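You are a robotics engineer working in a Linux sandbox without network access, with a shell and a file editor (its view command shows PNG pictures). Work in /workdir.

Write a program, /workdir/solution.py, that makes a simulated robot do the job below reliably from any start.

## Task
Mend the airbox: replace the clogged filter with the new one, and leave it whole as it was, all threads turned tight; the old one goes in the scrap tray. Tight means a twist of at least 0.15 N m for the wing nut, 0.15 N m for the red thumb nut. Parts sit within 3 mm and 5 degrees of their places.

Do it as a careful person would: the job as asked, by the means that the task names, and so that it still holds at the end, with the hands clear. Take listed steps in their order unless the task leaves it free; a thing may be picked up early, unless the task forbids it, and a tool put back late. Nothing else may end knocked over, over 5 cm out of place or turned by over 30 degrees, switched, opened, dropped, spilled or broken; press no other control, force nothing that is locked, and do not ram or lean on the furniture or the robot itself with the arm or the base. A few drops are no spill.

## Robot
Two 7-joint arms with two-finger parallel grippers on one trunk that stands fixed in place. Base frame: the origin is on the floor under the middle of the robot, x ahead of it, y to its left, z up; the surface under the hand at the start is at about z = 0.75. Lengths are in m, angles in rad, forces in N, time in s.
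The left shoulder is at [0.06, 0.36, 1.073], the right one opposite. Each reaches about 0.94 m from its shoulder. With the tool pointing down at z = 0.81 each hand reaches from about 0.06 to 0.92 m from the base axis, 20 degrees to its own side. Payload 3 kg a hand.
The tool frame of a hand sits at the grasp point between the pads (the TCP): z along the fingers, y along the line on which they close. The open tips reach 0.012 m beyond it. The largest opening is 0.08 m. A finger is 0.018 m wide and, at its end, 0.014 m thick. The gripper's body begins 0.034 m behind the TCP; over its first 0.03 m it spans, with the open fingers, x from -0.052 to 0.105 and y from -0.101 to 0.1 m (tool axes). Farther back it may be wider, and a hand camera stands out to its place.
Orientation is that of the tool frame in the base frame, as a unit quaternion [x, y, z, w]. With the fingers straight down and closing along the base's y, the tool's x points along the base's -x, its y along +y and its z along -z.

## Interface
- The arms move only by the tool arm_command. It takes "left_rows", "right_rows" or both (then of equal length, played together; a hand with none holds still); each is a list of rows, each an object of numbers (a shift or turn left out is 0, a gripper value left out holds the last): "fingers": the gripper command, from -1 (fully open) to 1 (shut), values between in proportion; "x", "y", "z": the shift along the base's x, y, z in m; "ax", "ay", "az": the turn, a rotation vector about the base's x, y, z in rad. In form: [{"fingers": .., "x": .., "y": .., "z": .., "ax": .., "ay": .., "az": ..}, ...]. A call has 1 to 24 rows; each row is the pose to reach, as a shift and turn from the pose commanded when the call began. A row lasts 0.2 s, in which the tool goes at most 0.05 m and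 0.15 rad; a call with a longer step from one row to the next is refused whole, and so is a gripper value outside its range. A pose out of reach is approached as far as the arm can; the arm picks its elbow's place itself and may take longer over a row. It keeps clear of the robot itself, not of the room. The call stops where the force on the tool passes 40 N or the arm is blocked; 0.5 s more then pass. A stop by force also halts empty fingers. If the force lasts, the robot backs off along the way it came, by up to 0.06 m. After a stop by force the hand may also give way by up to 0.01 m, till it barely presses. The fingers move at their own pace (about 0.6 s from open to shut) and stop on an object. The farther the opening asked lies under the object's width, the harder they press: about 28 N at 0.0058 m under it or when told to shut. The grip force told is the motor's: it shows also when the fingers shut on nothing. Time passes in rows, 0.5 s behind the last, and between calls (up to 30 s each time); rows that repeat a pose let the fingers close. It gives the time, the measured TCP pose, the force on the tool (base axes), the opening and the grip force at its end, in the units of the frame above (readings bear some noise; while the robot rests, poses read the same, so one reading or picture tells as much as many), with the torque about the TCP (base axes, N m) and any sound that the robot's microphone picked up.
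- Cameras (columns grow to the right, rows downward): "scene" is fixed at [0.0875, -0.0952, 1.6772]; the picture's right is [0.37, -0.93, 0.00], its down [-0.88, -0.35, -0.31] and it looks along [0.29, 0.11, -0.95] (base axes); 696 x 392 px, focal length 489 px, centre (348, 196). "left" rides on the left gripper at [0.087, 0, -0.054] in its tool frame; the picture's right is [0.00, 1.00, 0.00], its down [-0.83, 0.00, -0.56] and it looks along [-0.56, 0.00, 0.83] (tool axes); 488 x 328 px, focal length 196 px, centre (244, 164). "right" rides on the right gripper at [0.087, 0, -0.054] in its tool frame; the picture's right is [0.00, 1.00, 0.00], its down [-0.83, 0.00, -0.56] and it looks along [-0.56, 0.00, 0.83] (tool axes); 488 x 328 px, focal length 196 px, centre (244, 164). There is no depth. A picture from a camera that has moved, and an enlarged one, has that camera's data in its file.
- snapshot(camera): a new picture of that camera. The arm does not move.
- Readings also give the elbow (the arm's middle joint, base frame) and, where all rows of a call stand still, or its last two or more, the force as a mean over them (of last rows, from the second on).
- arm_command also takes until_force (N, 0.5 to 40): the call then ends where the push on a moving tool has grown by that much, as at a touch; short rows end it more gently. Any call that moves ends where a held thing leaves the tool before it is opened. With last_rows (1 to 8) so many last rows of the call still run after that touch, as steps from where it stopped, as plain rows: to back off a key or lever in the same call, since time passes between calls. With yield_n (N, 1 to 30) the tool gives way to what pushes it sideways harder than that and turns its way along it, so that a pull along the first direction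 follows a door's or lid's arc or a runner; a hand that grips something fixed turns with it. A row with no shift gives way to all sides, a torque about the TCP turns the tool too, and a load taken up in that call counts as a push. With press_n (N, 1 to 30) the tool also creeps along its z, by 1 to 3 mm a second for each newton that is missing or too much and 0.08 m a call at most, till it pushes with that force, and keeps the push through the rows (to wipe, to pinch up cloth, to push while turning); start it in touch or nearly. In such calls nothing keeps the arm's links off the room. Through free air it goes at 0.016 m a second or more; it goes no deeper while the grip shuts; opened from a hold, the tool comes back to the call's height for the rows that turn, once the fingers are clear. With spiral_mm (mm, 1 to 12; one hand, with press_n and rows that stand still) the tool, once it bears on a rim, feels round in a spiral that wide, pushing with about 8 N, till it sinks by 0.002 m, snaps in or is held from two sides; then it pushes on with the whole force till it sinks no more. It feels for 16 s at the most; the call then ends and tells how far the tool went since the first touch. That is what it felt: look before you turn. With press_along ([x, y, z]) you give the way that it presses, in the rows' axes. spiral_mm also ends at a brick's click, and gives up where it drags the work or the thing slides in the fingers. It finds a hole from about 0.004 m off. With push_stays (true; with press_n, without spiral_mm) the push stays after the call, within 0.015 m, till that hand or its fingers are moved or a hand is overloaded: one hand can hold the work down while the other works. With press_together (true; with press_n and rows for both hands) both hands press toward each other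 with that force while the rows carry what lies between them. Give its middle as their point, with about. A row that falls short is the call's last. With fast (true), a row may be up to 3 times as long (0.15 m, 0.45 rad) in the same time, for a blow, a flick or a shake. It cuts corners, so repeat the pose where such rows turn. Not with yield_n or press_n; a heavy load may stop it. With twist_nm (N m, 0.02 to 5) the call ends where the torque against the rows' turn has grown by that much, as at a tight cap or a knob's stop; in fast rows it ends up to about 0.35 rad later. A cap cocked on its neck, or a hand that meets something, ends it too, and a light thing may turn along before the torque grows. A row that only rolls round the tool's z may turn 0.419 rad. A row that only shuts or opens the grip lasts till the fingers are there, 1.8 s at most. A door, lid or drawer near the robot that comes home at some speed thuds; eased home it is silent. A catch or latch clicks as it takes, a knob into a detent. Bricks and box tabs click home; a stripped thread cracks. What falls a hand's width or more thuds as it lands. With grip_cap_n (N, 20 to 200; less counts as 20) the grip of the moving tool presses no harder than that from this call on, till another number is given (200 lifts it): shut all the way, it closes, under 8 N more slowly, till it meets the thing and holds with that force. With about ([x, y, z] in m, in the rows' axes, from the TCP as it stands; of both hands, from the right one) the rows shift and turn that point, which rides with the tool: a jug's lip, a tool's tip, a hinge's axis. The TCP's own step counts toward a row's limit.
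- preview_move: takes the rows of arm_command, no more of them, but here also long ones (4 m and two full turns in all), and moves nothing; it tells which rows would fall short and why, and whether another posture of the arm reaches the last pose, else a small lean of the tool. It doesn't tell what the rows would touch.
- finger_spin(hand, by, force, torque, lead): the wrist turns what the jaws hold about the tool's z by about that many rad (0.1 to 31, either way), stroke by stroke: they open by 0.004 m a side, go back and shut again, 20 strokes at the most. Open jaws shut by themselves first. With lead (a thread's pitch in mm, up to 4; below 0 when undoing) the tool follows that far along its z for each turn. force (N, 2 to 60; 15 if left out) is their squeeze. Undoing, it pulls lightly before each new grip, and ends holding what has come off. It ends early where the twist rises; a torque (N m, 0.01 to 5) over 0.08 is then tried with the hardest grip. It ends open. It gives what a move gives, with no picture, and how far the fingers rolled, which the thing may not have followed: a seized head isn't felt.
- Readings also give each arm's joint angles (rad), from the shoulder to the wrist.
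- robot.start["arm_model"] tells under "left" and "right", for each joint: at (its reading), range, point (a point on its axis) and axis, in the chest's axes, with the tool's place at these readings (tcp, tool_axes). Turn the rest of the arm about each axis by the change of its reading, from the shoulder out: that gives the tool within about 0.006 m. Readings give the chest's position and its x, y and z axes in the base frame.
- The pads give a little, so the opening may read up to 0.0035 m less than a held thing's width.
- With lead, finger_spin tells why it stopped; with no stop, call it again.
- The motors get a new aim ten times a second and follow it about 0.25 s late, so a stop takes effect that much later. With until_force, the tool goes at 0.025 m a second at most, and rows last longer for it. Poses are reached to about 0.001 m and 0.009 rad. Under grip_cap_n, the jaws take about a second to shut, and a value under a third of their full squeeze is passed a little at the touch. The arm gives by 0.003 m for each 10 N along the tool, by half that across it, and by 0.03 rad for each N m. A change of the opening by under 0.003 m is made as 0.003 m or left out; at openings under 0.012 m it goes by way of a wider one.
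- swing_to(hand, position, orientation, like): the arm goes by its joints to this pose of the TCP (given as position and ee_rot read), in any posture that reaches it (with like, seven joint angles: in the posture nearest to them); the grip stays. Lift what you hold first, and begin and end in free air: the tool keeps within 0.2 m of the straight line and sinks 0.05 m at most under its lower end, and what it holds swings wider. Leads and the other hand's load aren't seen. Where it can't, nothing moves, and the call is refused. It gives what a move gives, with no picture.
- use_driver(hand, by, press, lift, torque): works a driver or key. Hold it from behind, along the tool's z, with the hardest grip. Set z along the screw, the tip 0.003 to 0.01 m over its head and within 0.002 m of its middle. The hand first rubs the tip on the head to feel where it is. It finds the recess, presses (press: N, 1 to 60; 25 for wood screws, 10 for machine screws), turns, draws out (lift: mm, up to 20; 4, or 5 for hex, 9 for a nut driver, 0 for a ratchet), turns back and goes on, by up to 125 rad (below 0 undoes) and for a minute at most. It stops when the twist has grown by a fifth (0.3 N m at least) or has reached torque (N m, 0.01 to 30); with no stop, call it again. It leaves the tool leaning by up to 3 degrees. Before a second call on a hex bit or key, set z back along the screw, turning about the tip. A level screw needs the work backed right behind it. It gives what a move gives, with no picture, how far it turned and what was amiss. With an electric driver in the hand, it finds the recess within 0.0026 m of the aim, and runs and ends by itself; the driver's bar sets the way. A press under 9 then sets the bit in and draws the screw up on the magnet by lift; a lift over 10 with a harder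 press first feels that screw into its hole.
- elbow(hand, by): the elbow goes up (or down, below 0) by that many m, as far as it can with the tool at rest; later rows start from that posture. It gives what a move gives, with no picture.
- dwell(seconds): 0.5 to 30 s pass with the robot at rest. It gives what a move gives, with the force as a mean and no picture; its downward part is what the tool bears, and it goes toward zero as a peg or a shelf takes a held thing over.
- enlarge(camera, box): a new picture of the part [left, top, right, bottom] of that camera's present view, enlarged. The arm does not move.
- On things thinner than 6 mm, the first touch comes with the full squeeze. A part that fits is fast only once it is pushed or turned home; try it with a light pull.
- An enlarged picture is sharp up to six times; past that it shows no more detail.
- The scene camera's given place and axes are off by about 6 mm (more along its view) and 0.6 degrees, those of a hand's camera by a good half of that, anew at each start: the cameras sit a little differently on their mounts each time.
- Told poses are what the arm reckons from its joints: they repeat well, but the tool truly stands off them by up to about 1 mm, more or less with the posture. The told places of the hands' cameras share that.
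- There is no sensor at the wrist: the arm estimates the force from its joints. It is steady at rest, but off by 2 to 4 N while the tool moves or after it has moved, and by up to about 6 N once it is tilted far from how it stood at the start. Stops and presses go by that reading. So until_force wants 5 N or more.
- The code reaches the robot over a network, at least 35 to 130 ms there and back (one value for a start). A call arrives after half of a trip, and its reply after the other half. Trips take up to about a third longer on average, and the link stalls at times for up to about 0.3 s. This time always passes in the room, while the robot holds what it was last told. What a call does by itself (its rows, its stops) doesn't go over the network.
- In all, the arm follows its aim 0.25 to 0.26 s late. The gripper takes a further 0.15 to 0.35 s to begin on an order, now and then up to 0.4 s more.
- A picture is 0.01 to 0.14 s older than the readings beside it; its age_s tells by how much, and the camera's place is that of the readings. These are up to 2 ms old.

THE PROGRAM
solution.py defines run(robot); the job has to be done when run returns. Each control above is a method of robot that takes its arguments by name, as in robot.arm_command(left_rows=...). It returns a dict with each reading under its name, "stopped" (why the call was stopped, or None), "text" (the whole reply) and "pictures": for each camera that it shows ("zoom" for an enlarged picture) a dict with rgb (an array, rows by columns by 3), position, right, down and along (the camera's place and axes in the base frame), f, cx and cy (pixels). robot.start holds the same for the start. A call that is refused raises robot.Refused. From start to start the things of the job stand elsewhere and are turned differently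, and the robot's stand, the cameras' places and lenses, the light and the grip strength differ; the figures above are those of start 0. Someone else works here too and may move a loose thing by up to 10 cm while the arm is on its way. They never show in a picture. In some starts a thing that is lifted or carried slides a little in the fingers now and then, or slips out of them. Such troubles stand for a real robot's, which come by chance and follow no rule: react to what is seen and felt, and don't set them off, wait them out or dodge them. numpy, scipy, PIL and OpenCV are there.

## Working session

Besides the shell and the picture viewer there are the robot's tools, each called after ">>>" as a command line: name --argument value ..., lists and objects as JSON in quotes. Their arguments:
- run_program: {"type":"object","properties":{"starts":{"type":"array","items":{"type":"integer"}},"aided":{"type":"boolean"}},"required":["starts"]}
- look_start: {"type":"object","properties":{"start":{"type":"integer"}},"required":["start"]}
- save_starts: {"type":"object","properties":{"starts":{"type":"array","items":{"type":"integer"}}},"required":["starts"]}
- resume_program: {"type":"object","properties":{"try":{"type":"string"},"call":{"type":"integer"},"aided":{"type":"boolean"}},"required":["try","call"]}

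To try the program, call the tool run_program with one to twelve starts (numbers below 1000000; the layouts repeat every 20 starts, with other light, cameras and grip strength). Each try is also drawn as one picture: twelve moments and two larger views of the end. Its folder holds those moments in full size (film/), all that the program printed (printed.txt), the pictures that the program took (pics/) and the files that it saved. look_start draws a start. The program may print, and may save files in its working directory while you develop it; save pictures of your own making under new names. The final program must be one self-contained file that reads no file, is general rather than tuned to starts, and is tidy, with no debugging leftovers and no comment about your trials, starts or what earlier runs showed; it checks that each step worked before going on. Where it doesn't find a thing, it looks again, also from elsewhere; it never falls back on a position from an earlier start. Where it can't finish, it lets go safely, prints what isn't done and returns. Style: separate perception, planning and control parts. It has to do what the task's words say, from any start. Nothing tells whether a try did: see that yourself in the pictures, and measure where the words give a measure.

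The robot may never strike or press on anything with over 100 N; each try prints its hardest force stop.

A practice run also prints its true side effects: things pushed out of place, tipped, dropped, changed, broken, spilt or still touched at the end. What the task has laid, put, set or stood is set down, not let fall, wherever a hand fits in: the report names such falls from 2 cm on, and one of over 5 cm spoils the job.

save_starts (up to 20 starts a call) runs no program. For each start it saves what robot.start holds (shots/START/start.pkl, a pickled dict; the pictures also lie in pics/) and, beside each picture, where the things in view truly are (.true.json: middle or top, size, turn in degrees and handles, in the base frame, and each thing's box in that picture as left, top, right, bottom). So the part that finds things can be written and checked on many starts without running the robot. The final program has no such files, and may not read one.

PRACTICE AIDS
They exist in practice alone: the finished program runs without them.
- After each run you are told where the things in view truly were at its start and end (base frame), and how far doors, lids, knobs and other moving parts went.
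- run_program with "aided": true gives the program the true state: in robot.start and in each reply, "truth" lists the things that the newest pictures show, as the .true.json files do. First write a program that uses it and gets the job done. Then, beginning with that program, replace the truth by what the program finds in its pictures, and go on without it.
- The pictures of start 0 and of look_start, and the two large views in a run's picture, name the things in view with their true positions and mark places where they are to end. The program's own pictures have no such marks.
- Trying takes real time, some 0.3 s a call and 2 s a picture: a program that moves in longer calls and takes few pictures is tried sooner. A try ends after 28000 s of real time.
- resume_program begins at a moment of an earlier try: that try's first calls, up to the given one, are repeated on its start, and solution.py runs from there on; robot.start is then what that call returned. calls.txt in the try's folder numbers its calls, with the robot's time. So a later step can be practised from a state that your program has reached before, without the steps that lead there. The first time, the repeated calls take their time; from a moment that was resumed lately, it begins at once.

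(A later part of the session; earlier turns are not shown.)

```bash
cd /workdir && cat src/4_planning.py
```

```text
# ----------------------------------------------------------------------------
# Planning. A place of the hand is (x, y, z, yaw, pitch).
# ----------------------------------------------------------------------------

SHOULDER = np.array([0.06, -0.36])  # the right one
MIRROR = {"right": np.ones(5), "left": np.array([1, -1, 1, -1, 1])}  # takes that arm's places to the right arm's, and back
WRIST = 0.207  # behind the TCP
REACH = (0.275, 0.79)  # of the wrist from the shoulder, seen from above
CHEST = 0.225  # how far the wrist stays ahead of the trunk's middle, and from the other shoulder
EASY_REACH = (0.335, 0.75)
LAST_JOINT = (-3.45, 1.9)
LEANS = (-0.58, 0.88)  # the pitches at which the hand clears a flat top that its fingertips touch
CAMERA = np.array([0.087, 0, -0.054])  # in the tool frame
HOVER = 0.045
STEEP = 0.8  # the tilt beyond which a part can only stand on the bench or on the housing's floor
ON_SIDE = 1.59  # the tilt at which a nut that is let go stays squarely on its side, from where it is stood up most easily
OVERTURNING = 1.28  # the pitch at which the hand stands the plate on its rim to turn it over
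POURING = (0.5, -1.95)  # the pitches at which the hand takes the housing and empties it
GRIPS_TRIED = 16
OVER_ALL = 0.066  # the height that clears any loose thing on the bench
NEARBY = 0.22  # things that stood this near may since have been shifted into the way of the hand or its load
FULL_OPENING = 0.08
ROUND_WALL = 0.024  # the opening with which the fingers go over a wall or the plate's edge
RESTS = {"right": (0.45, -0.3, 1.24, 0, 0), "left": (0.32, 0.58, 1.15, 0, 0)}  # where a hand waits
# The motorbike's crash bar, from the bench's front left corner; heights are over the bench.
CRASH_BAR = np.array([(0.45, -0.71, 0.195), (0.38, -0.745, 0.196), (0.335, -0.81, 0.22), (0.26, -0.86, 0.26),
                      (0.195, -0.91, 0.32), (0.167, -0.90, 0.41), (0.175, -0.886, 0.48), (0.217, -0.877, 0.53),
                      (0.29, -0.87, 0.555), (0.49, -0.85, 0.55)])
WORK_AREA = (0.6, -1.0)  # how far back and to the right of that corner the hand may go


class Thing:
    """Something on the bench, and where it was last seen. The hand keeps clear of its bulk."""

    def __init__(self, name, model, bulk=None):
        self.name, self.model, self.bulk = name, model, bulk or model.solids
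        self.pose = None

    def distance(self, points, pose=None):
        local = (pose or self.pose).local(points)
        return np.min([solid.distance(local) for solid in self.bulk], axis=0)

    @property
    def middle(self):
        return self.pose.apply(self.model.middle)


class Part(Thing):
    """A piece of the airbox, and its seat. With the TCP grip_z over its underside, the jaws go from ready to width.

    Let go at a tilt beyond topples, it may fall over.
    """

    def __init__(self, name, model, seat, grip_z, ready, width, flat_sided=False, topples=1.35):
        super().__init__(name, model)
        self.seat, self.grip_z, self.ready, self.width = seat, grip_z, ready, width
        self.flat_sided, self.topples = flat_sided, topples

    @property
    def small(self):
        """Does it fit between the fingers however it lies?"""
        return 2 * self.model.radius < self.ready

    @property
    def spread(self):
        """Is it held from inside?"""
        return self.ready < self.width

    @property
    def widths(self):
        """The openings between which the fingers may stand on it."""
        return (self.width - 0.0035, self.width + 0.0035) if self.spread else (0.001, self.ready - 0.004)

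    def usual_hold(self):
        """Its pose in the tool frame when it is taken just right."""
        return Pose((0, 0, self.grip_z), DOWN)


class Slope:
    """The leaflet's leaning face, and all behind it."""

    @staticmethod
    def distance(q):
        ahead = -0.818 * (q[..., 0] + 0.094) + 0.575 * q[..., 2]
        return corner_distance(np.stack([ahead, np.abs(q[..., 1]) - 0.21, q[..., 2] - 0.265], -1))


class World:
    """All that is known about the bench: what stands where, what is in the box and what is in the hand."""

    def __init__(self):
        self.corner = None
        studs = [Cylinder(0.005, 0, top, (0, y))
                 for y, top in ((-STUD_Y, SIDE_STUD_TOP), (0, MIDDLE_STUD_TOP), (STUD_Y, SIDE_STUD_TOP))]
        spouts = [Box((0, -0.02 * side, 0.012), (0.098 * side, -0.066 * side, 0.058)) for side in (-1, 1)]
        self.housing = Thing("housing", housing_model(), [Box((-0.072, -0.105, 0), (0.072, 0.105, RIM)), *spouts, *studs])
        self.tray = Thing("scrap tray", tray_model())
        self.leaflet = Thing("leaflet", leaflet_model(), [Slope()])
        self.cover = Part("cover", cover_model(), (0, 0, RIM), 0.02, 0.074, 0.054)
        self.thumb_nuts = [Part(f"{side} thumb nut", thumb_nut_model(), (0, y, 0.074), 0.016, 0.036, 0.023, topples=0.48)
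                           for side, y in (("right", -STUD_Y), ("left", STUD_Y))]
        self.wing_nut = Part("wing nut", wing_nut_model(), (0, 0, 0.077), 0.0155, 0.046, 0.0333, flat_sided=True, topples=0.7)
        self.plate = Part("end plate", plate_model(), (0, 0, 0.062), 0.017, 0.044, 0.0253)
        self.old_filter = Part("clogged filter", filter_model(), (0, 0, 0.004), 0.059, 0.011, 0.021)
        self.new_filter = Part("new filter", filter_model("yellow"), (0, 0, 0.004), 0.059, 0.011, 0.021)
        self.nuts = [*self.thumb_nuts, self.wing_nut]
        self.parts = [*self.nuts, self.cover, self.plate, self.old_filter, self.new_filter]
        self.inside = []
        self.held = self.hold = None
        self.side = "right"

    @property
    def shoulder(self):
        """Of the arm that is at work."""
        return SHOULDER * MIRROR[self.side][:2]

    def from_waiting_hand(self, points):
        """The distance of the points from the other arm's hand and wrist."""
        x, y, z = np.moveaxis(points - RESTS["left" if self.side == "right" else "right"][:3], -1, 0)
        return corner_distance(np.stack([np.hypot(x, y) - 0.13, -0.025 - z], -1))

    @property
    def box(self):
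        """What tells the box's place: the cover while it is on, else the housing."""
        return self.cover if self.cover in self.inside else self.housing

    def obstacles(self, but=None):
        """(thing, pose) of all that stands somewhere."""
        return [(thing, thing.pose) for thing in [self.housing, self.tray, self.leaflet] + self.parts
                if thing.pose is not None and thing is not but]

    def loose_near(self, point, radius):
        """What stands upright outside the box and reaches to within the radius of the point, from left to right."""
        return sorted((thing for thing, pose in self.obstacles() if thing not in (self.housing, self.leaflet, *self.inside)
                       and pose.tilt < 0.05 and np.linalg.norm((pose.p - point)[:2]) < radius + thing.model.radius),
                      key=lambda thing: -thing.pose.p[1])

    def crash_bar(self):
        return self.corner.apply(np.vstack([np.linspace(a, b, 3) for a, b in zip(CRASH_BAR, CRASH_BAR[1:])]))

    def seat(self, part):
        return self.housing.pose * Pose(part.seat)

    def stud_tip(self, part):
        """The tip of the stud that the part goes onto; for the cover, the point between two of them."""
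        side = part is self.cover or part in self.thumb_nuts
        return np.r_[self.seat(part).p[:2], BENCH + (SIDE_STUD_TOP if side else MIDDLE_STUD_TOP)]

    def on_its_stud(self, part):
        slack = 0.022 if part.spread else 0.004
        tip = self.stud_tip(part)
        return part.pose.tilt < 0.2 and np.linalg.norm((part.pose.p - tip)[:2]) < slack and part.pose.p[2] < tip[2]

    def in_tray(self, part):
        return np.abs(self.tray.pose.local(part.pose.p)).max() < 0.025

    def over_box(self, point):
        return bool((np.abs(self.housing.pose.local(point)[:2]) < (0.07, 0.105)).all())

    def first_hit(self, eye, target, but):
        """The first point from the eye to the target that lies on a thing, and that thing; else the target and None."""
        points = np.linspace(eye, target, 150)
        touches = [(thing.distance(points, pose) < 0.002, thing) for thing, pose in self.obstacles(but)]
        k, thing = min(((touch.argmax(), thing) for touch, thing in touches if touch.any()),
                       key=lambda hit: hit[0], default=(-1, None))
        return points[k], thing

    def rests_in_line(self, eye, target, part):
        """Where on the line from the eye to the target, which is by the bench, the part's middle may have come to rest."""
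        (hit, blocker), lift = self.first_hit(eye, target, part), part.model.middle
        if blocker:
            return [] if blocker is self.leaflet else [hit + (eye - hit) * lift[2] / (eye - hit)[2]]
        foot, support = self.first_hit(eye - lift, target - lift, part)
        return [target, foot + lift] if support and foot[2] > BENCH + 0.01 else [target]

    def top_near(self, point, radius, but):
        """The height of the tallest thing within the radius of the upright through the point."""
        return max([BENCH] + [pose.apply(thing.model.hull)[:, 2].max() for thing, pose in self.obstacles(but)
                              if thing is not self.leaflet
                              and np.linalg.norm((pose.p - point)[:2]) < radius + thing.model.radius])

    def has_room_for(self, part, point):
        """Could the part's middle be at the point: on the bench, and in nothing but what it nests with?"""
        x, y, z = self.corner.local(point)
        nested = [self.housing] + self.inside * (part is self.cover)
        return -0.02 < x < WORK_AREA[0] and WORK_AREA[1] < y < 0.02 and z > -0.01 and all(
            thing.distance(point, pose) > 0 and np.linalg.norm(thing.middle - point) > 0.3 * thing.model.height
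            for thing, pose in self.obstacles(part) if thing not in nested)

    def could_lie(self, part, pose):
        """Has the part room at the pose, with no wall or stud of the housing going through it?"""
        tops = self.housing.model.edges[0]
        uprights = (tops[:, None] - np.arange(0.006, 0.066, 0.003)[:, None] * UP).reshape(-1, 3)
        uprights = pose.local(self.housing.pose.apply(uprights)) * (1.15, 1.15, 1)
        pierced = all(part.model.solids[0].contains(uprights + slack * UP, 0.0).any() for slack in (-0.003, 0, 0.003))
        seated = np.linalg.norm((pose.p - self.stud_tip(part))[:2]) < 0.006 and pose.tilt < 0.2
        borne = pose.tilt < STEEP or abs(part.model.lowest(pose) - BENCH - 0.002) < 0.008
        return (seated or part.small or borne and not pierced) and self.has_room_for(part, pose.apply(part.model.middle))

    def put_inside(self, part, pose=None):
        part.pose = pose or self.seat(part)
        self.inside.append(part)

    def update(self, thing, pose):
        """Note where a thing stands. The housing and the parts in it go together."""
        if thing is self.housing or thing is self.box:
            housing = Pose.level(*pose.p[:2], BENCH, self.housing.pose.yaw + wrap(pose.yaw - self.housing.pose.yaw, np.pi))
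            for part in self.inside:
                part.pose = housing * self.housing.pose.inverse() * part.pose
            self.housing.pose = housing
        if thing is not self.housing:
            thing.pose = pose

    def found(self, part, pose):
        """Note how a part lies that was lost, taking it to have turned as little as may be.

        It counts as inside if it is on its stud.
        """
        if abs(wrap(pose.yaw - part.pose.yaw)) > np.pi / 2:
            pose = pose * Pose.level(0, 0, 0, np.pi)
        self.inside, part.pose = [other for other in self.inside if other is not part], pose
        if self.on_its_stud(part):
            self.put_inside(part, Pose.level(*pose.p, pose.yaw))

    def take(self, part, hold):
        """The part is in the fingers from now on, at the pose hold in the tool frame."""
        self.held, self.hold, part.pose = part, hold, None
        if part in self.inside:
            self.inside.remove(part)


def hand_at(place):
    return hand_pose(place[:3], *place[3:])


def hand_axes(places):
    return Rotation.from_euler("ZY", places[..., 3:]).as_matrix() @ DOWN


def raised(places, height):
    return np.asarray(places, float) + (0, 0, height, 0, 0)


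def backed(places, distance):
    """The places moved back along the fingers."""
    return np.concatenate([places[..., :3] - distance * hand_axes(places)[..., 2], places[..., 3:]], -1)


def tip_depth(pitch):
    """How far the fingertips reach under the TCP."""
    return 0.012 * np.cos(pitch) + 0.009 * np.abs(np.sin(pitch))


def upright_pitch(hold):
    """The hand's pitch at which a part in that hold stands upright."""
    axis = DOWN @ hold.R[:, 2]
    return -np.arctan2(axis[0], axis[2])


def gripped(part, hold):
    """The hold once the fingers have centred the part and, unless it lay far askew, squared it to themselves."""
    if abs(hold.R[1, 2]) > 0.45:
        return hold.moved(hold.apply(part.model.middle) * (0, -1, 0))
    upright = turn((0, np.arctan2(-hold.R[0, 2], -hold.R[2, 2]), 0)) @ DOWN
    roll = Pose(R=upright.T @ hold.R).yaw if part.model.symmetry else 0.0
    axes = upright @ turn((roll - wrap(roll, np.pi / 2) * part.flat_sided) * UP)
    return Pose(hold.apply(part.grip_z * UP) * (1, 0, 1) - axes @ (part.grip_z * UP), axes)


def fit_for_stud(part, hold):
    """Does a hand that stands about upright and square hold the part as it has to go into the box?"""
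    twist = wrap((Pose(R=DOWN) * hold).yaw, np.pi) if part.model.symmetry else 0.0
    return abs(upright_pitch(hold)) < 0.26 and abs(twist) < 0.35


def hand_balls(opening, load=None, hold=None):
    """Balls (tool frame: x, y, z, radius) that fill the hand, the wrist and the points of a load."""
    balls = [(x, side * (opening / 2 + out), z, radius) for side in (-1, 1) for x in (-0.003, 0.003)
             for out, z, radius in ((0.007, 0.005, 0.0075), (0.01, -0.008, 0.01), (0.016, -0.022, 0.012))]
    across = (-0.1, -0.066, -0.033, 0, 0.033, 0.066, 0.1)
    balls += [(x, y, z, 0.0) for y in across
              for x, z in ((-0.033, -0.034), (0, -0.034), (0.033, -0.034), (-0.053, -0.048), (-0.053, -0.085), (0.04, -0.085))]
    balls += [(x, y, z, 0.0) for y in (-0.022, 0.022)
              for x, z in ((0.062, -0.039), (0.09, -0.044), (0.105, -0.058), (0.105, -0.085))]
    balls += [(0, 0, z, radius) for z, radius in ((-0.14, 0.085), (-0.2, 0.07), (-0.26, 0.075), (-0.33, 0.075))]
    if load is not None:
        low, high = load.model.hull.min(0), load.model.hull.max(0)
        xs, ys = (np.linspace(a, b, int((b - a) / 0.025) + 2) for a, b in zip(low[:2], high[:2]))
        points = np.array([(x, y, 0) for x in xs for y in ys])
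        points[:, :2] *= np.minimum(1, load.model.radius / (np.linalg.norm(points, axis=1) + 1e-9))[:, None]
        balls += [(*p, 0.0) for p in (hold or load.usual_hold()).apply(points)]
< truncated lines 292-491 >
...os(yaws), np.sin(yaws), np.zeros((len(yaws), 3))]
    for pitch, short in ((LEANS[0], 0.021), (0.0, 0.017)):
        grips = np.array([(*plate.pose.p + 0.002 * UP, yaw, pitch) for yaw in yaws]) - short * ahead
        starts = grips - 0.015 * ahead
        gaps = least_clearance(world, world.obstacles(but=plate), hand_balls(FULL_OPENING),
                               [grips, starts, backed(starts, HOVER)])
        best = np.argmax(np.minimum(gaps, 0.012) - 0.002 * np.abs(yaws) - 0.2 * cramp(world, grips) - (gaps < 0.001))
        if gaps[best] > 0.001:
            return starts[best], grips[best]
    return None


def in_the_way(world, part):
    """The loose part whose removal would give the hand most room at this one, or None."""
    room = {other: max((gap for _, gap in plan_grips(world, part, without=other)), default=0) for other in world.parts
            if other is not part and other not in world.inside and can_get_at(world, other)}
    return max((other for other in room if room[other] > 0), key=room.get, default=None)


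def lies_aside(world, part, avoid):
    """Does the part lie on the bare bench, outside the circles (point, radius) to avoid? Only a nut need not lie flat."""
    return ((part.small or part.pose.tilt < 0.05) and abs(part.model.lowest(part.pose) - BENCH) < 0.003
            and not world.over_box(part.middle) and np.abs(world.tray.pose.local(part.middle)).max() > 0.06
            and all(np.linalg.norm((part.middle - point)[:2]) > radius - 0.02 for point, radius in avoid))


def setting_place(part, hold, point, yaw, leans=LEANS):
    """The hand's place that sets the held part on the point, as upright as that range of the hand's pitch allows."""
    pitch = np.clip(upright_pitch(hold), *leans)
    pitch *= abs(pitch) > 0.025
    pose = hand_pose((0, 0, 0), yaw, pitch) * hold
    return np.r_[point[:2] - pose.p[:2], point[2] + max(-part.model.lowest(pose), tip_depth(pitch)), yaw, pitch]


def setting_leans(part, hold):
    """The ranges of the hand's pitch to try for setting the held part down, each of which gives another pitch."""
    upright = upright_pitch(hold)
    if not part.small and abs(upright) > 2:
        return [(OVERTURNING, OVERTURNING) if 0 < upright < OVERTURNING + part.topples else (0, 0)]
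    on_side = upright - np.copysign(ON_SIDE, upright)
    ranges = [np.multiply(LEANS, share) for share in (0, 0.5, 0.75, 1)]
    ranges += [(on_side, on_side)] * bool(part.small and abs(upright) > 1 and LEANS[0] < on_side < LEANS[1])
    return list({round(np.clip(upright, *leans), 1): leans for leans in ranges}.values())


def later_cost(world, part, attitude, obstacles, places):
    """What it costs later on to let the part go at each of the places; its attitude has the hand's yaw taken out.

    What stands wants room for an upright hand, and what falls over for one that leans far enough to stand it up.
    """
    tilt, heading = attitude.tilt, np.arctan2(attitude.R[1, 2], attitude.R[0, 2])
    if tilt < part.topples:
        wanted = [(wrap(attitude.yaw, np.pi) * bool(part.model.symmetry) + k * np.pi, 0, 0) for k in (-1, 0, 1)]
    elif part.small:
        wanted = [(heading + k * np.pi, share * LEANS[1 - k % 2], 1 - share) for k in range(-2, 3) for share in (1, 0.6)]
    else:
        wanted = [(0, LEANS[0], 0)]
    costs, swerve = np.ones(len(places)), np.array([0, 0, 0, 0.1, 0])
    for turned, pitch, cost in wanted:
        grips = places * (1, 1, 0, 1, 0) + (0, 0, BENCH + part.grip_z + 0.006, turned, pitch)
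        gaps = least_clearance(world, obstacles, hand_balls(part.ready), [grips - swerve, grips + swerve, backed(grips, HOVER)])
        costs = np.minimum(costs, cost + np.interp(gaps, (0, 0.002, 0.012), (1, 0.3, 0)) + cramp(world, grips))
    falling = np.interp(tilt / part.topples, (0, 1, 1.3), (0, 0.5, 1.5)) + 2 * max(tilt - 2, 0)
    return costs + falling - 0.4 * (abs(tilt - ON_SIDE) < 0.03)


def parking_places(world, part, hold, leans):
    """Hand places that would set the part on the bench, in or near the working hand's easy reach.

    Also gives the part's gaps to the bench's edges, and its attitude with the hand's yaw taken out.
    """
    height, _, pitch = setting_place(part, hold, np.zeros(3), 0.0, leans)[2:]
    attitude = hand_pose((0, 0, 0), 0, pitch) * hold
    places = np.array([(x, y, height, yaw) for x in np.arange(0.035, 0.38, 0.015) for y in np.arange(-0.9, -0.03, 0.015)
                       for yaw in np.arange(-3, 6, 0.5 if part is world.cover else 1) * np.pi / 6 * MIRROR[world.side][3]])
    c, s = np.abs(np.cos(places[:, 3] + attitude.yaw)), np.abs(np.sin(places[:, 3] + attitude.yaw))
    half_x, half_y = np.abs(part.model.hull[:, :2]).max(0)
    edge_gap = np.minimum(places[:, 0] - np.minimum(c * half_x + s * half_y, part.model.radius),
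                          -places[:, 1] - np.minimum(s * half_x + c * half_y, part.model.radius))
    places = np.c_[world.corner.apply(places[:, :3]), places[:, 3] + world.corner.yaw, np.full(len(places), pitch)]
    keep = (edge_gap > -0.005) & (strain(places) < 0.045) & within_reach(world, places)
    return places[keep], edge_gap[keep], attitude


def free_places(world, part, hold, obstacles, avoid, leans=LEANS):
    """Those of the parking places that are clear of the obstacles and of the circles to avoid, as (cost, place); best first."""
    places, edge_gap, attitude = parking_places(world, part, hold, leans)
    spots = np.c_[places[:, :2], np.full(len(places), BENCH + 0.002)]
    room = np.min([thing.distance(spots, pose) for thing, pose in obstacles], axis=0)
    keep = room > np.abs(part.model.hull[:, :2]).max(0).min() + 0.006
    keep &= np.abs(world.tray.pose.local(spots)).max(1) > 0.06
    for point, radius in avoid:
        keep &= np.linalg.norm(places[:, :2] - point[:2], axis=1) > radius
    places, edge_gap = places[keep], edge_gap[keep]
    gap = least_clearance(world, obstacles, hand_balls(part.ready, part, hold),
                          [raised(places, height) for height in (0.002, 0.055, 0.11)])
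    places, edge_gap, gap = (column[gap > 0.006] for column in (places, edge_gap, gap))
    way = places[:, :2] - SHOULDER
    bar_gap = cKDTree(world.crash_bar()[:, :2]).query(places[:, :2])[0]
    wanted_edge_gap = 0.02 if part is world.cover else 0.11 - part.model.radius
    cost = (0.4 * np.linalg.norm(places[:, :2] - world.housing.pose.p[:2], axis=1) + 400 * np.maximum(0.035 - gap, 0) ** 2
            + 40 * np.maximum(wanted_edge_gap - edge_gap, 0) ** 2 + 10 * np.maximum(0.2 - bar_gap, 0) ** 2
            + 0.015 * np.abs(wrap(places[:, 3] + attitude.yaw * (part is world.cover))) + 2 * cramp(world, places)
            + 0.2 * np.abs(places[:, 4] * np.cos(places[:, 3] - np.arctan2(way[:, 1], way[:, 0])))
            + np.interp(strain(places), (0, 0.005, 0.045), (0, 0.3, 0.7)))
    if abs(upright_pitch(hold)) > 0.05 or not fit_for_stud(part, hold):
        cost += later_cost(world, part, attitude, obstacles, places)
    return [(cost[k], places[k]) for k in np.argsort(cost)]


def first_with_way(world, part, hold, obstacles, options):
    """The first of the options (cost, place, ...) to whose place the laden hand has a way, or None."""
    balls = hand_balls(part.ready, part, hold)
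    return next((option for option in options[:20]
                 if route(world, obstacles, balls, free_air(world), raised(option[1], HOVER))), None)


def plan_parking(world, avoid):
    """A free spot on the bench for the held part that leaves room for larger parts still to come.

    It keeps out of the circles (point, radius) to avoid. What cannot be stood up is laid so that the next grip does it.
    Gives the point, and the hand's yaw and range of pitch there; or None.
    """
    part, hold, obstacles, options = world.held, world.hold, world.obstacles(), []
    for later in (world.cover, world.plate) * (world.new_filter not in world.inside):
        if later in world.inside and later.model.radius > part.model.radius:
            places = free_places(world, later, later.usual_hold(), obstacles, avoid)[::6]
            if best := first_with_way(world, later, later.usual_hold(), obstacles, places):
                obstacles.append((later, Pose.level(*best[1][:2], BENCH, best[1][3])))
    for leans in setting_leans(part, hold):
        options += [(*option, leans) for option in free_places(world, part, hold, obstacles, avoid, leans)]
    best = first_with_way(world, part, hold, obstacles, sorted(options, key=lambda option: option[0])[::6])
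    return best and (np.r_[hand_at(best[1]).apply(hold.p)[:2], BENCH], best[1][3], best[2])


def plan_pinch(world, plate):
    """The grip on the top of the plate, which stands on edge, and the plate's hold once the pads have squared it; or None."""
    axis = plate.pose.R[:, 2]
    front = np.r_[axis[:2], 0] / np.hypot(*axis[:2])
    top = plate.pose.apply(0.0013 * UP) + plate.model.radius * np.cross(axis, np.cross(UP, front))
    hollow = Thing("hollow housing", world.housing.model, world.housing.model.solids + world.housing.bulk[1:])
    obstacles = [(hollow if thing is world.housing else thing, pose) for thing, pose in world.obstacles(but=plate)]
    yaws = sorted(np.arctan2(-front[0], front[1]) + np.pi * np.arange(-1, 3), key=lambda yaw: abs(yaw - 0.6))
    for depth, aside, yaw in product((0.016, 0.012, 0.008, 0.005), (0.006, 0.009), yaws):
        grip = np.r_[top + aside * front + (0.012 - depth) * UP, yaw, 0]
        stages = [(ROUND_WALL, grip), (0.004, grip), (ROUND_WALL, raised(grip, HOVER))]
        if all(clearance(world, obstacles, hand_balls(opening), place[None])[0] > 0 for opening, place in stages):
            hanging = Pose(top + aside * front - plate.model.radius * UP, np.c_[-UP, np.cross(UP, front), front])
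            return grip, hand_at(grip).inverse() * hanging
    return None


def plan_laying(world):
    """Where the pinched plate is stood on the bench, and where the open hand then goes to lay it on its back; or None."""
    plate, hold, obstacles, options = world.held, world.hold, world.obstacles(), []
    for cost, place in free_places(world, plate, plate.usual_hold(), obstacles, ())[::4][:100]:
        hanging = hand_at(place) * hold
        front = hanging.R[:, 2]
        start = raised(place, BENCH - plate.model.lowest(hanging)) + np.r_[plate.model.radius * front, 0, 0]
        end = np.r_[place[:2] - 0.055 * front[:2], BENCH + 0.04, place[3:]]
        if clearance(world, obstacles, hand_balls(ROUND_WALL), along([start, end, raised(end, HOVER)])).min() > 0.01:
            options.append((cost, start, end))
    best = first_with_way(world, plate, hold, obstacles, options)
    return best and best[1:]


def plan_pouring(world):
    """How to empty the housing: held by a long wall, it is tipped over a free patch of the bench.

    The hand ends pointing across the arm, the only way in which it can lean that far.
    Gives the grip, the hand's places from there to the end of the tipping, and the point under the lower rim; or None.
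    """
    housing, obstacles, options = world.housing, world.obstacles(but=world.housing), []
    hand = np.array([ball for ball in hand_balls(ROUND_WALL) if ball[2] > -WRIST - 0.06])  # the forearm bends off there
    shell = np.vstack([np.linspace(solid.hull[:4], solid.hull[4:], 4).reshape(-1, 3) for solid in housing.bulk[:3]])
    x, y, across = np.array(list(product(np.arange(0.08, 0.36, 0.03), np.arange(-0.8, -0.08, 0.03), (1.15, 1.45, 1.75)))).T
    points = world.corner.apply(np.c_[x, y, np.full(len(x), 0.002)])
    yaws = np.arctan2(*(points[:, :2] - SHOULDER).T[::-1]) + across
    room = np.min([thing.distance(points, pose) for thing, pose in world.obstacles()]
                  + [x - 0.06, -y - 0.06, cKDTree(world.crash_bar()[:, :2]).query(points[:, :2])[0] - 0.12], axis=0)
    points, yaws, room = points[room > 0.02], yaws[room > 0.02], room[room > 0.02]
    for side, lift in product((-1, 1), (0.1, 0.125, 0.15, 0.175)):
        grip = np.r_[housing.pose.apply((side * 0.068, 0, RIM - 0.006)), housing.pose.yaw + np.pi / 2, POURING[0]]
        hold = hand_at(grip).inverse() * housing.pose
        laden = np.vstack([hand, np.c_[hold.apply(shell), np.zeros(len(shell))]])
        tipped = np.c_[points, yaws, np.full(len(yaws), POURING[1])]
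        tipped[:, :3] -= hand_axes(tipped) @ hold.apply((0, -0.105, RIM))
        tipped[:, 2] = grip[2] + lift
        cost = lift + 0.1 * np.linalg.norm(points - housing.pose.p, axis=1) - np.minimum(room, 0.12) + 2 * cramp(world, tipped)
        clear = least_clearance(world, obstacles, laden, [tipped + (0, 0, 0, 0, back) for back in (0, 1, 2)]) > 0.01
        for k in [k for k in np.argsort(cost) if clear[k]][:30]:
            way = [raised(grip, lift), np.r_[tipped[k, :4], POURING[0]], tipped[k]]
            gaps = np.r_[clearance(world, obstacles, hand, grip[None]), clearance(world, obstacles, laden, along(way))]
            if gaps.min() > 0.005:
                options.append((cost[k], grip, way, points[k]))
                break
    return min(options, key=lambda option: option[0])[1:] if options else None


def plan_lookouts(world, thing, point, heights, axis):
    """Clear hand places from which the camera looks down on the point, and at a face with that axis; well apart, best first."""
    slants = np.array([0.2, 0.5, 0.85])
    if load := world.held:  # the camera has to look past it
        slants = np.unique(np.minimum(slants, (CAMERA[0] - load.model.hull[:, 0].max()) / (load.grip_z - CAMERA[2]) - 0.2))
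    stands = np.array(list(product(np.arange(-3, 7) * np.pi / 6, heights, slants)))
    yaw, height, slant = stands.T
    beyond = CAMERA[0] - slant * (height - CAMERA[2])
    places = np.c_[point + np.c_[beyond * np.cos(yaw), beyond * np.sin(yaw), height], yaw, 0 * yaw]
    gaps = clearance(world, world.obstacles(), hand_balls(0.05), places)
    eyes = places[:, :3] + hand_axes(places) @ CAMERA
    hidden = np.array([np.linalg.norm(world.first_hit(eye, point, thing)[0] - point) for eye in eyes])
    facing = (eyes - point) @ axis / np.linalg.norm(eyes - point, axis=1)
    cost = (height / 2 + 0.06 * np.abs(slant - 0.5) + 0.01 * np.abs(yaw) - 2 * np.minimum(gaps, 0.03)
            + 3 * hidden + 2 * cramp(world, places) + 0.5 * np.maximum(0.55 - facing, 0))
    chosen = []
    for k in np.argsort(cost):
        if gaps[k] > 0.012 and all(np.linalg.norm((eyes[k] - eyes[j])[:2]) > 0.7 * heights[0] for j in chosen):
            chosen.append(k)
    return list(places[chosen])


def plan_search(world, thing):
    """The points at which to seek a lost thing, and in how many views: its last place, then all over the bench."""
    last = np.r_[thing.pose.p[:2], BENCH + 0.02]
    middles = world.corner.apply([(x, y, 0.02) for x in (0.08, 0.28) for y in (-0.08, -0.3, -0.52, -0.74)])
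    return [(last, 3)] + [(middle, 1 if thing.model.tint else 3)
                          for middle in sorted(middles, key=lambda m: np.linalg.norm(m - last))]
```

```bash
cd /workdir && sed -n 292,495p src/4_planning.py
```

```text
    return np.array(balls)


def within_reach(world, places):
    """Can the arm stand at each place without stretching out, folding up, flipping its wrist or rolling to a limit?"""
    places = places * MIRROR[world.side]
    wrists, fingers = backed(places, WRIST)[:, :2], hand_axes(places)[:, :2, 2]
    way = wrists - SHOULDER
    radius = np.linalg.norm(way, axis=1)
    outward = (fingers * way).sum(1) / radius
    leftward = (fingers[:, 1] * way[:, 0] - fingers[:, 0] * way[:, 1]) / radius
    bend = 0.15 + 1.3 * (radius - REACH[0]) - outward
    roll = np.arctan2(way[:, 1], way[:, 0]) - places[:, 3]
    rolls = np.array([roll, roll - np.arctan2(leftward, bend)])
    from_body = np.minimum(wrists[:, 0], np.linalg.norm(wrists - SHOULDER * (1, -1), axis=1))
    return ((radius > REACH[0]) & (radius < REACH[1]) & (bend > 0) & (from_body > CHEST)
            & (rolls.min(0) > LAST_JOINT[0]) & (rolls.max(0) < LAST_JOINT[1]))


def cramp(world, places):
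    """How much nearer to the shoulder the wrist is at each place than the arm likes; a leaning hand needs more room."""
    radius = np.linalg.norm(backed(places, WRIST)[:, :2] - world.shoulder, axis=1)
    return np.maximum(0.33 + 0.15 * np.abs(places[:, 4]) - radius, 0)


def strain(places):
    """How far each place lies outside the right hand's easy reach."""
    radius = np.linalg.norm(places[:, :2] - SHOULDER, axis=1)
    return np.abs(radius - np.clip(radius, *EASY_REACH))


def clearance(world, obstacles, balls, places):
    """The least gap between the hand at each place and anything that it must not touch; -1 out of reach."""
    gaps = np.full(len(places), -1.0)
    reached = within_reach(world, places) if len(places) else []
    if not np.any(reached):
        return gaps
    points = places[reached, None, :3] + balls[:, :3] @ hand_axes(places[reached]).transpose(0, 2, 1)
    body = balls[:, 2] < -0.03
    x, y, z = np.moveaxis(world.corner.local(points), -1, 0)
    near = np.min([np.where(body, 3 * z, 1.0), WORK_AREA[0] - x, y - WORK_AREA[1], world.from_waiting_hand(points)], axis=0)
    for thing, pose in obstacles:
        close = np.linalg.norm(places[reached, :2] - pose.p[:2], axis=1) < thing.model.radius + 0.22
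        near[close] = np.minimum(near[close], thing.distance(points[close], pose))
    near[:, body] = np.minimum(near[:, body], cKDTree(world.crash_bar()).query(points[:, body])[0] - 0.026)
    gaps[reached] = (near - balls[:, 3]).min(1)
    return gaps


def least_clearance(world, obstacles, balls, stages):
    """For each of several ways, the least clearance at its stages; stages[k] holds the k-th place of every way."""
    gaps = clearance(world, obstacles, balls, stages[0])
    for places in stages[1:]:
        free = gaps > 0
        gaps[free] = np.minimum(gaps[free], clearance(world, obstacles, balls, places[free]))
    return gaps


def along(corners):
    """Close-set places on the lines through the corners."""
    return np.vstack([np.linspace(a, b, int(max(np.linalg.norm((b - a)[:3]) / 0.012, np.abs(b - a)[3:].max() / 0.12)) + 2)
                      for a, b in zip(corners, corners[1:])])


def route(world, obstacles, balls, start, goal, margin=0.015):
    """Places from start to goal, as low as is safe: up, across and down. None if there is no way."""
    start, goal = np.array(start, float), np.array(goal, float)
    across = np.array([start[1] - goal[1], goal[0] - start[0], 0, 0, 0])
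    across /= np.linalg.norm(across) + 1e-9
    heights = np.arange(max(start[2], goal[2]), max(start[2], goal[2], BENCH + 0.27) + 0.001, 0.012)
    for end in (start, goal):
        gaps = clearance(world, obstacles, balls, np.array([np.r_[end[:2], z, end[3:]] for z in heights]).reshape(-1, 5))
        blocked = (gaps < 0) & (np.cumsum(gaps >= 0) > 0 if end is start else True)
        heights = heights[np.cumsum(blocked) == 0]
    leaning = abs(start[4]) + abs(goal[4]) > 0.15 or abs(start[3] - goal[3]) > 1
    options = [(z + 0.7 * abs(bend) + 0.03 * abs(turned - 0.5), z, bend, turned) for z in heights
               for bend in (0, -0.04, 0.04, -0.08, 0.08, -0.14, 0.14) for turned in ((0.5, 0, 1) if leaning else (0.5,))]
    best = (-np.inf, None)
    for _, z, bend, turned in sorted(options):
        middle = np.r_[((start + goal) / 2 + bend * across)[:3], (start + turned * (goal - start))[3:]]
        corners = [np.r_[c[:2], z, c[3:]] for c in ([start, goal] if bend == 0 and turned == 0.5 else [start, middle, goal])]
        gap = clearance(world, obstacles, balls, along(corners)[1:]).min()
        if gap >= margin:
            return corners + [goal]
        best = max(best, (gap - 0.001 * abs(bend) - 0.001 * z, corners + [goal]), key=lambda b: b[0])
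    return best[1] if best[0] > 0.001 else None


def depth_among_things(balls, place):
    """How far the hand at the place, or its load, reaches down to where a loose thing that was shifted may stand."""
    return max(BENCH + OVER_ALL - (hand_at(place).apply(balls[:, :3])[:, 2] - balls[:, 3]).min(), 0.0)


def free_air(world):
    """A high place before the box at which the upper arm leans well back."""
    way = world.housing.pose.p[:2] - world.shoulder
    return np.r_[world.shoulder + 0.39 * way / np.linalg.norm(way), BENCH + 0.24, 0, 0]


def grip_place(part, point, yaw, pitch):
    """The hand's place at the point, with the fingertips clear of what the part lies on."""
    return np.r_[point[:2], max(point[2], part.model.lowest(part.pose) + tip_depth(pitch) + 0.001), yaw, pitch]


def grip_yaws(part):
    """The yaws at which the fingers close square to the part's axis and suit its shape."""
    x, y, axis = part.pose.R.T
    if part.flat_sided:
        lines = [v for v in (y, x) if abs(v[2]) < 0.72]
    elif np.hypot(*axis[:2]) > 0.15:
        lines = [np.cross(UP, axis)]
    else:
        return part.pose.yaw + np.arange(-36, 37) * np.pi / 12
    return [np.arctan2(-v[0], v[1]) + k * np.pi for v in lines for k in range(-1, 3)]


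PITCHES = {0.0, -0.2, 0.2, -0.4, 0.4, 0.6, 0.75, *LEANS, -0.8, 1.1, 1.3}


def purchase(nut, place):
    """How well the pads cover the nut's flanks (0 to 1)."""
    flank = hand_at(place).local(nut.pose.apply(np.linspace(0.004, 0.015, 6)[:, None] * UP))
    return np.clip(np.minimum(0.012 - flank[:, 2], 0.009 - np.abs(flank[:, 0])) / 0.003, 0, 1).mean()


def square_grips(world, part):
    """Hand places square to the part, and their costs.

    Best is a grip that holds the part upright under an upright hand; next best one from which it can be stood up.
    """
    options, fallen = [], part.small and part.pose.tilt > part.topples
    for yaw in grip_yaws(part):
        axis = turn(-yaw * UP) @ part.pose.R[:, 2]
        tilt = np.arctan2(axis[0], axis[2])
        twist = abs(wrap(yaw - part.pose.yaw, 2 * np.pi if part is world.cover else np.pi)) * bool(part.model.symmetry)
        for pitch in PITCHES | {round(float(np.clip(tilt, -0.8, 1.3)), 2)}:
            lean = wrap(pitch - tilt)
            left_over = abs(lean - np.clip(lean, *LEANS))
            if abs(lean) < 0.3 if part.spread else left_over < 1e-6 or part.small:
                cost = 0.3 * abs(lean) + left_over + 0.5 * (left_over > part.topples) + 0.1 * (twist > 0.1) + 0.02 * twist
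                for deeper in (0, 0.003, 0.006, 0.009) if fallen else [0]:
                    place = grip_place(part, part.pose.apply((part.grip_z - deeper) * UP), yaw, pitch)
                    options.append((place, cost + (25 * deeper + 2 * max(0.6 - purchase(part, place), 0) if fallen else 0)))
    return options


def any_grips(world, part):
    """Hand places that take a nut anyhow, even by a pinch with the tips, to fetch it into the open; and their costs."""
    return [(grip_place(part, hand_pose(part.middle, yaw, pitch).apply((aside, 0, -short)), yaw, pitch),
             0.1 * abs(pitch) + 15 * (abs(aside) + short))
            for yaw, pitch, aside, short in product(np.arange(-15, 31) * np.pi / 18, PITCHES,
                                                    (0, -0.005, 0.005), (0, 0.004, 0.008))
            if part.small]


def clear_grips(world, part, kind, obstacles):
    """Those grips of that kind that the hand has room for, as (cost, place, clearance)."""
    if not (options := kind(world, part)):
        return []
    places, costs = (np.array(column) for column in zip(*options))
    gaps = least_clearance(world, obstacles, hand_balls(part.ready),
                           [raised(places, 0.002), backed(places, 0.025), backed(places, HOVER)])
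    if part.small:  # nothing else may come between the fingers
        gaps[clearance(world, obstacles, hand_balls(0.012), raised(places, 0.002)) < 0] = -1
    costs += (0.002 * np.abs(places[:, 3]) - np.minimum(gaps, 0.03) + 30 * np.maximum(0.006 - gaps, 0)
              + 2 * cramp(world, places))
    return [grip for grip in zip(costs, places, gaps) if grip[2] > 0.001]


def plan_grips(world, part, failed=(), without=None):
    """The hand's places for taking the part, with their clearances, best first; as if the thing named were not there."""
    if part in world.inside:
        bearing = np.arctan2(*(part.pose.p[:2] - SHOULDER)[::-1])
        yaw = bearing + wrap(part.pose.yaw - bearing, np.pi) if part.flat_sided else world.housing.pose.yaw
        return [(grip_place(part, part.pose.apply(part.grip_z * UP), yaw, 0.0), 0.0)]
    obstacles = [(thing, pose) for thing, pose in world.obstacles(but=part) if thing is not without]
    grips = []
    for rank, kind in enumerate((square_grips, any_grips)):
        grips += [(cost + 3 * rank + 2 * sum(np.abs(place - other)[3:].max() < 0.15 for other in failed), place, gap)
                  for cost, place, gap in clear_grips(world, part, kind, obstacles)]
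        if len(grips) > len(failed) + 1:
            break
    return [(place, gap) for _, place, gap in sorted(grips, key=lambda grip: grip[0])]


def can_get_at(world, part):
    """Has the hand a grip on the part, and a way to it?"""
    return part in world.inside or any(
        route(world, world.obstacles(), hand_balls(part.ready), free_air(world), backed(grip, HOVER))
        for grip, _ in plan_grips(world, part)[:GRIPS_TRIED])


def plan_rim_grip(world, plate):
    """How to take the plate that stands on its boss: by its rim, just short of where that is too wide for the jaws.

    Only a leaning hand can then swing it past the upright; an upright one fetches it into the open.
    Gives the place from which the hand slides in level, and the grip; or None.
    """
    yaws = np.arange(-9, 19) * np.pi / 9
    ahead = np.c_[np.cos(yaws), np.sin(yaws), np.zeros((len(yaws), 3))]
    for pitch, short in ((LEANS[0], 0.021), (0.0, 0.017)):
        grips = np.array([(*plate.pose.p + 0.002 * UP, yaw, pitch) for yaw in yaws]) - short * ahead
        starts = grips - 0.015 * ahead
        gaps = least_clearance(world, world.obstacles(but=plate), hand_balls(FULL_OPENING),
```

```bash
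cd /workdir && sed -n 276,600p src/6_job.py
```

```text
# ----------------------------------------------------------------------------
# Handling: taking parts, setting them down and fitting them
# ----------------------------------------------------------------------------

ASKEW = 0.17  # a box that has turned by more is put back


class Hand:
    """Takes parts from where they were last seen, and sets them down by feel."""

    def __init__(self, pilot):
        self.pilot, self.arm, self.world = pilot, pilot.arm, pilot.world
        self.in_doubt = False  # whether the held part may lie in the fingers otherwise than thought

    def hover_over(self, part, failed=()):
        """Bring the hand to a little short of the best grip that it can get to. Gives that grip."""
        grips = [place for place, _ in plan_grips(self.world, part, failed)[:GRIPS_TRIED]]
        if not grips:
            raise Failure(f"the {part.name} lies where the hand cannot get at it")
        return grips[self.pilot.travel_to_any([backed(grip, HOVER) for grip in grips])]

    def close_in(self, grip):
        """Go on to the grip with the fingers ready. True if the hand got there; else it has gone back."""
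        arm = self.arm
        if arm.roll(grip[3]) and arm.move(backed(grip, 0.022), step=0.005, until_force=8):
            arm.settle_on(grip, step=0.004, until_force=8)
        if np.linalg.norm(arm.pose.p - grip[:3]) < 0.003:
            return True
        arm.move(backed(grip, HOVER))
        return False

    def grasp(self, part):
        """Grip the part and lift it clear. True if it is in the fingers; else the hand has gone back."""
        arm, world = self.arm, self.world
        if not self.pilot.seize(part, part.widths):
            arm.back_off(HOVER)
            return False
        under_studs = BENCH + MIDDLE_STUD_TOP - part.model.lowest(part.pose)
        lift = max(0.025, (under_studs + 0.012) * world.over_box(part.pose.p))
        self.in_doubt = part.pose.tilt > 0.15 or abs(arm.opening - part.width) > 0.0035
        world.take(part, gripped(part, arm.pose.inverse() * part.pose))
        self.pilot.checked(arm.back_off(lift, step=0.012))
        return True

    def let_go(self, level):
        """Open the fingers and rise. The part is taken to stand upright on the level, where it was left."""
        arm, world = self.arm, self.world
        part, pose = world.held, arm.pose * world.hold
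        part.pose, world.held = Pose.level(*pose.p[:2], level, pose.yaw), None
        arm.grip(0.008 if part.spread else max(part.ready, arm.opening + 0.01))
        arm.rise(HOVER)

    def gap_over(self, level):
        return self.world.held.model.lowest(self.arm.pose * self.world.hold) - level

    def press_down(self, level):
        """Lower the held part until it bears. Gives how far it then is over the level."""
        arm, checked = self.arm, self.pilot.checked
        if self.gap_over(level) < 0.006 or checked(arm.rise(0.004 - self.gap_over(level), 0.005, until_force=7)):
            checked(arm.rise(-0.0045 - self.gap_over(level), 0.0013, until_force=6))
        return self.gap_over(level)

    def set_down(self, point, yaw, leans=LEANS, tolerance=0.004):
        """Set the held part down on the point. True if it bore at just that height."""
        arm, world = self.arm, self.world
        self.pilot.travel(raised(setting_place(world.held, world.hold, point, yaw, leans), 0.035))
        gap = self.press_down(point[2])
        if gap > tolerance:
            self.pilot.checked(arm.rise(0.01))
            gap = self.press_down(point[2])
        note("down", world.held, gap, arm.place.round(3).tolist(), (arm.pose * world.hold).tilt)
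        if gap > tolerance:
            self.pilot.checked(arm.rise(HOVER))
            raise Blocked
        self.let_go(point[2])
        return gap < 0.004

    def park(self, avoid=()):
        """Set the held part down on a free spot. True if it stands there."""
        world, tried = self.world, []
        part = world.held
        while len(tried) < 4 and (spot := plan_parking(world, [*avoid, *tried]) or tried and plan_parking(world, avoid)):
            try:
                return self.set_down(*spot, tolerance=0.004 + 0.007 * (len(tried) + self.in_doubt))
            except Blocked:
                if world.held is None:
                    raise
                tried.append((spot[0], 0.07))
        raise Failure(f"there is no room to put the {part.name} down")

    def lay_flat(self, plate, grip, hold):
        """Take the plate, which stands on edge, by its top; stand it on a free spot, and lower it there onto its back."""
        arm, world, pilot = self.arm, self.world, self.pilot
        arm.grip(ROUND_WALL)
        pilot.travel(raised(grip, HOVER))
        note("pinch", plate, grip.round(3).tolist())
        if not self.close_in(grip):
            return
        if not pilot.seize(plate, (0.001, 0.006)):
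            arm.rise(HOVER)
            return
        world.take(plate, hold)
        pilot.checked(arm.rise(BENCH + MIDDLE_STUD_TOP + 0.012 - plate.model.lowest(arm.pose * hold), 0.008))
        if not (way := plan_laying(world)):
            raise Failure(f"there is no room to lay the {plate.name} down")
        pilot.travel(raised(way[0], 0.02))
        self.press_down(BENCH)
        note("stood", plate, self.gap_over(BENCH), arm.opening, peek=True)
        world.held, plate.pose = None, Pose(np.r_[(way[0] + way[1])[:2] / 2, BENCH])
        arm.grip(ROUND_WALL)
        arm.move(way[1], step=0.006, until_force=12)
        arm.rise(HOVER)
        note("laid", plate, peek=True)

    def turn_over(self, plate, start, grip):
        """Take the plate that stands on its boss to a free spot; after a leaning grip it is left to sink onto its back."""
        arm, world, pilot = self.arm, self.world, self.pilot
        arm.grip(FULL_OPENING)
        pilot.travel(backed(start, HOVER))
        note("rim", plate, grip.round(3).tolist())
        if not (self.close_in(start) and arm.move(grip, step=0.004, until_force=8) and pilot.seize(plate, (0.06, 0.0795))):
            arm.move(backed(start, HOVER))
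            return
        world.take(plate, arm.pose.inverse() * plate.pose)
        self.in_doubt = True
        pilot.checked(arm.back_off(0.03))
        self.park()

    def withdraw(self):
        """Set down what the hand still holds, and take the hand clear."""
        arm, world = self.arm, self.world
        if world.held:
            with suppress(Failure, Slipped):
                self.park()
        if world.held:
            arm.rise(BENCH - arm.pose.p[2], 0.005, until_force=7)
            self.let_go(BENCH)
        elif arm.squeeze > 10:
            arm.grip(arm.opening + 0.012)
        if world.corner is None or not self.pilot.try_travel(RESTS[arm.side]):
            arm.rise(max(BENCH + 0.24 - arm.pose.p[2], 0), until_force=15)

    def fetch(self, part):
        """Bring the part to where the other hand, which waits meanwhile, gets at it."""
        world = self.world
        other, world.side = world.side, self.arm.side
        try:
            self.arm.grip(part.ready)
            if self.close_in(self.hover_over(part)) and self.grasp(part):
                if part in world.nuts:  # this hand does not look, so it leaves standing a nut up to the other
                    world.hold = part.usual_hold()
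                self.park()
        except Slipped:
            self.let_go(BENCH)
        finally:
            self.withdraw()
            world.side = other


class Handler(Hand):
    """The working hand, which looks before and after all that it does. Its helper is the other hand."""

    def __init__(self, eyes, helper):
        super().__init__(eyes.pilot)
        self.eyes, self.helper = eyes, helper

    def make_room(self, part):
        """While the hand cannot get at the part: lay it flat, move a neighbour aside, or have the helper fetch it."""
        for room in (0.11, 0.15, 0.19, 0.22):
            if can_get_at(self.world, part):
                return
            tilt = part.pose.tilt * (part is self.world.plate)
            if STEEP < tilt < 2 and (pinch := plan_pinch(self.world, part)):
                self.lay_flat(part, *pinch)
                self.eyes.hunt(part)
            elif tilt > 2 and (rim_grip := plan_rim_grip(self.world, part)):
                self.turn_over(part, *rim_grip)
            elif self.world.over_box(part.middle):
                raise Lost(part, "lies in the box, where the fingers do not get at it")
            elif other := in_the_way(self.world, part):
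                note("MAKE ROOM", other)
                self.set_aside(other, [(part.middle, room + other.model.radius)])
            else:
                note("MAKE ROOM helper")
                self.pilot.travel(RESTS[self.arm.side])
                self.helper.fetch(part)
                self.eyes.hunt(part)

    def reach_for(self, part, failed, roll=0.0):
        """Find the part and bring the open fingers round it. Gives the grip; those that do not work are added to the failed."""
        arm, eyes, hunted = self.arm, self.eyes, bool(failed)
        for _ in range(6):
            self.make_room(part)
            if abs(arm.opening - part.ready) > 0.003:
                arm.grip(part.ready)
            if arm.askew:
                self.pilot.start_afresh()
            with suppress(Blocked):
                self.hover_over(part, failed)
                if part.pose.tilt > 0.05 or eyes.sight(part) or hunted:
                    grip = self.hover_over(part, failed) + (0, 0, 0, roll, 0)
                    note("grip", part, grip.round(3).tolist())
                    if self.close_in(grip):
                        return grip
                    failed.append(grip)
            eyes.hunt(part)
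            if part not in self.world.inside:
                eyes.look_round(part.middle, NEARBY)
            hunted = True
        raise Failure(f"the hand did not get round the {part.name}")

    def pick(self, part):
        failed = []
        for _ in range(4):
            grip = self.reach_for(part, failed)
            if self.grasp(part):
                return
            failed.append(grip)
            self.eyes.hunt(part)
        raise Failure(f"the {part.name} could not be gripped")

    def set_down(self, point, yaw, leans=LEANS, tolerance=0.004):
        """Set the held part down on the point, and see how it lies. True if it stands there as it was set."""
        world, eyes = self.world, self.eyes
        part = world.held
        try:
            self.pilot.travel(raised(setting_place(part, world.hold, point, yaw, leans), HOVER))
            pitch = upright_pitch(world.hold)
            sure = eyes.measure_hold(eyes.view()) and not self.in_doubt and abs(upright_pitch(world.hold)) < 0.3
            if part is world.cover and abs(upright_pitch(world.hold) - pitch) > 0.15:  # its edge has met something
                raise Blocked
            sure &= super().set_down(point, yaw, leans, tolerance)
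        except Blocked:
            eyes.measure_hold(eyes.view())
            eyes.look_round(point, NEARBY)
            raise
        if sure:
            return eyes.locate(part)
        if not eyes.examine(part, part.middle):
            eyes.hunt(part)
        return False

    def scrap(self):
        """Set the held part into the tray. True if it is seen in there."""
        world, eyes = self.world, self.eyes
        part, tray = world.held, world.tray
        for _ in range(4):
            self.pilot.travel((*tray.pose.p[:2], BENCH + 0.11, 0, 0))
            try:
                if eyes.locate(tray):
                    self.set_down(tray.pose.p + 0.004 * UP, 0.0)
                    eyes.locate(tray)
                    return world.in_tray(part)
            except Blocked:
                if world.held is None:
                    raise
        raise Failure(f"the {part.name} does not go into the tray")

    def empty_housing(self):
        """Tip out what lies on the housing's floor, and stand the housing back. Gives the point poured on."""
        arm, pilot = self.arm, self.pilot
        if not (plan := plan_pouring(self.world)):
            raise Failure("there is no room to empty the housing")
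        grip, way, point = plan
        note("pour", grip, [place.round(3).tolist() for place in way], point)
        arm.grip(ROUND_WALL)
        pilot.travel(backed(grip, HOVER))
        if self.close_in(grip):
            arm.grip(0.0)
            pilot.follow(way)
            arm.wait(1.5)
            note("poured", self.world.wing_nut, arm.place, arm.pose.R[:, 2], arm.joints, peek=True)
            if arm.opening < 0.002:
                raise Failure("the housing has slipped out of the fingers")
            if pilot.follow(way[-2::-1]) and arm.move(raised(grip, 0.025)):
                arm.rise(-0.028, 0.003, until_force=9)
            arm.grip(ROUND_WALL)
            arm.back_off(HOVER)
        return point

    def put_box_back(self, home):
        """Slide the closed box back by its knob if it has turned away from that pose."""
        arm, world = self.arm, self.world
        if abs(wrap(home.yaw - world.housing.pose.yaw)) > ASKEW:
            grip, box = self.reach_for(world.cover, []), world.housing.pose
            arm.grip(0.0)
            arm.move(grip + np.r_[home.p - box.p, wrap(home.yaw - box.yaw), 0], step=0.005, until_force=15)
            arm.grip(world.cover.ready)
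            arm.rise(HOVER)
            world.update(world.housing, Pose.level(*arm.pose.p, box.yaw + arm.yaw - grip[3]))
            note("put back", np.degrees([home.yaw, box.yaw]).round())
            self.eyes.check_box()

    def aim_at_stud(self):
        """Bring the held part over its stud, and measure both. Gives the stud's tip, or None if the part hides too much."""
        world, eyes = self.world, self.eyes
        part = world.held
        for _ in range(5):
            box = world.housing.pose
            over = world.stud_tip(part) + (box.R @ (0.08, 0, 0.05) if part is world.cover else 0.025 * UP)
            self.pilot.travel((*over + world.hold.p[2] * UP, box.yaw, 0))
            view = eyes.view()
            if not eyes.sight(world.box, view):
                if part is world.cover:
                    return None
                eyes.hunt(world.box)
            elif abs(wrap(world.housing.pose.yaw - box.yaw)) < 0.1:
                eyes.measure_hold(view)
                tip = world.stud_tip(part)
                return eyes.measure_stud(view, tip) if part in world.nuts else tip
        raise Failure("the box does not stay in its place")

    def fit(self, level):
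        """Put the held part over its stud and lower it to the level. False if it does not go on as it is held."""
        arm, world, checked = self.arm, self.world, self.pilot.checked
        part = world.held
        for spiral in (0.0015, 0.0025, 0.0035):
            tip = self.aim_at_stud() if fit_for_stud(part, world.hold) else None
            if tip is None or not fit_for_stud(part, world.hold):
                return False
            yaw = world.housing.pose.yaw - wrap((Pose(R=DOWN) * world.hold).yaw, np.pi) * (part is world.cover)
            place = setting_place(part, world.hold, tip, yaw)
            checked(arm.move(raised(place, 0.018)))
            entered = (checked(arm.move(raised(place, 0.009), until_force=8))
                       and checked(arm.settle_on(raised(place, 0.003), until_force=8))
```

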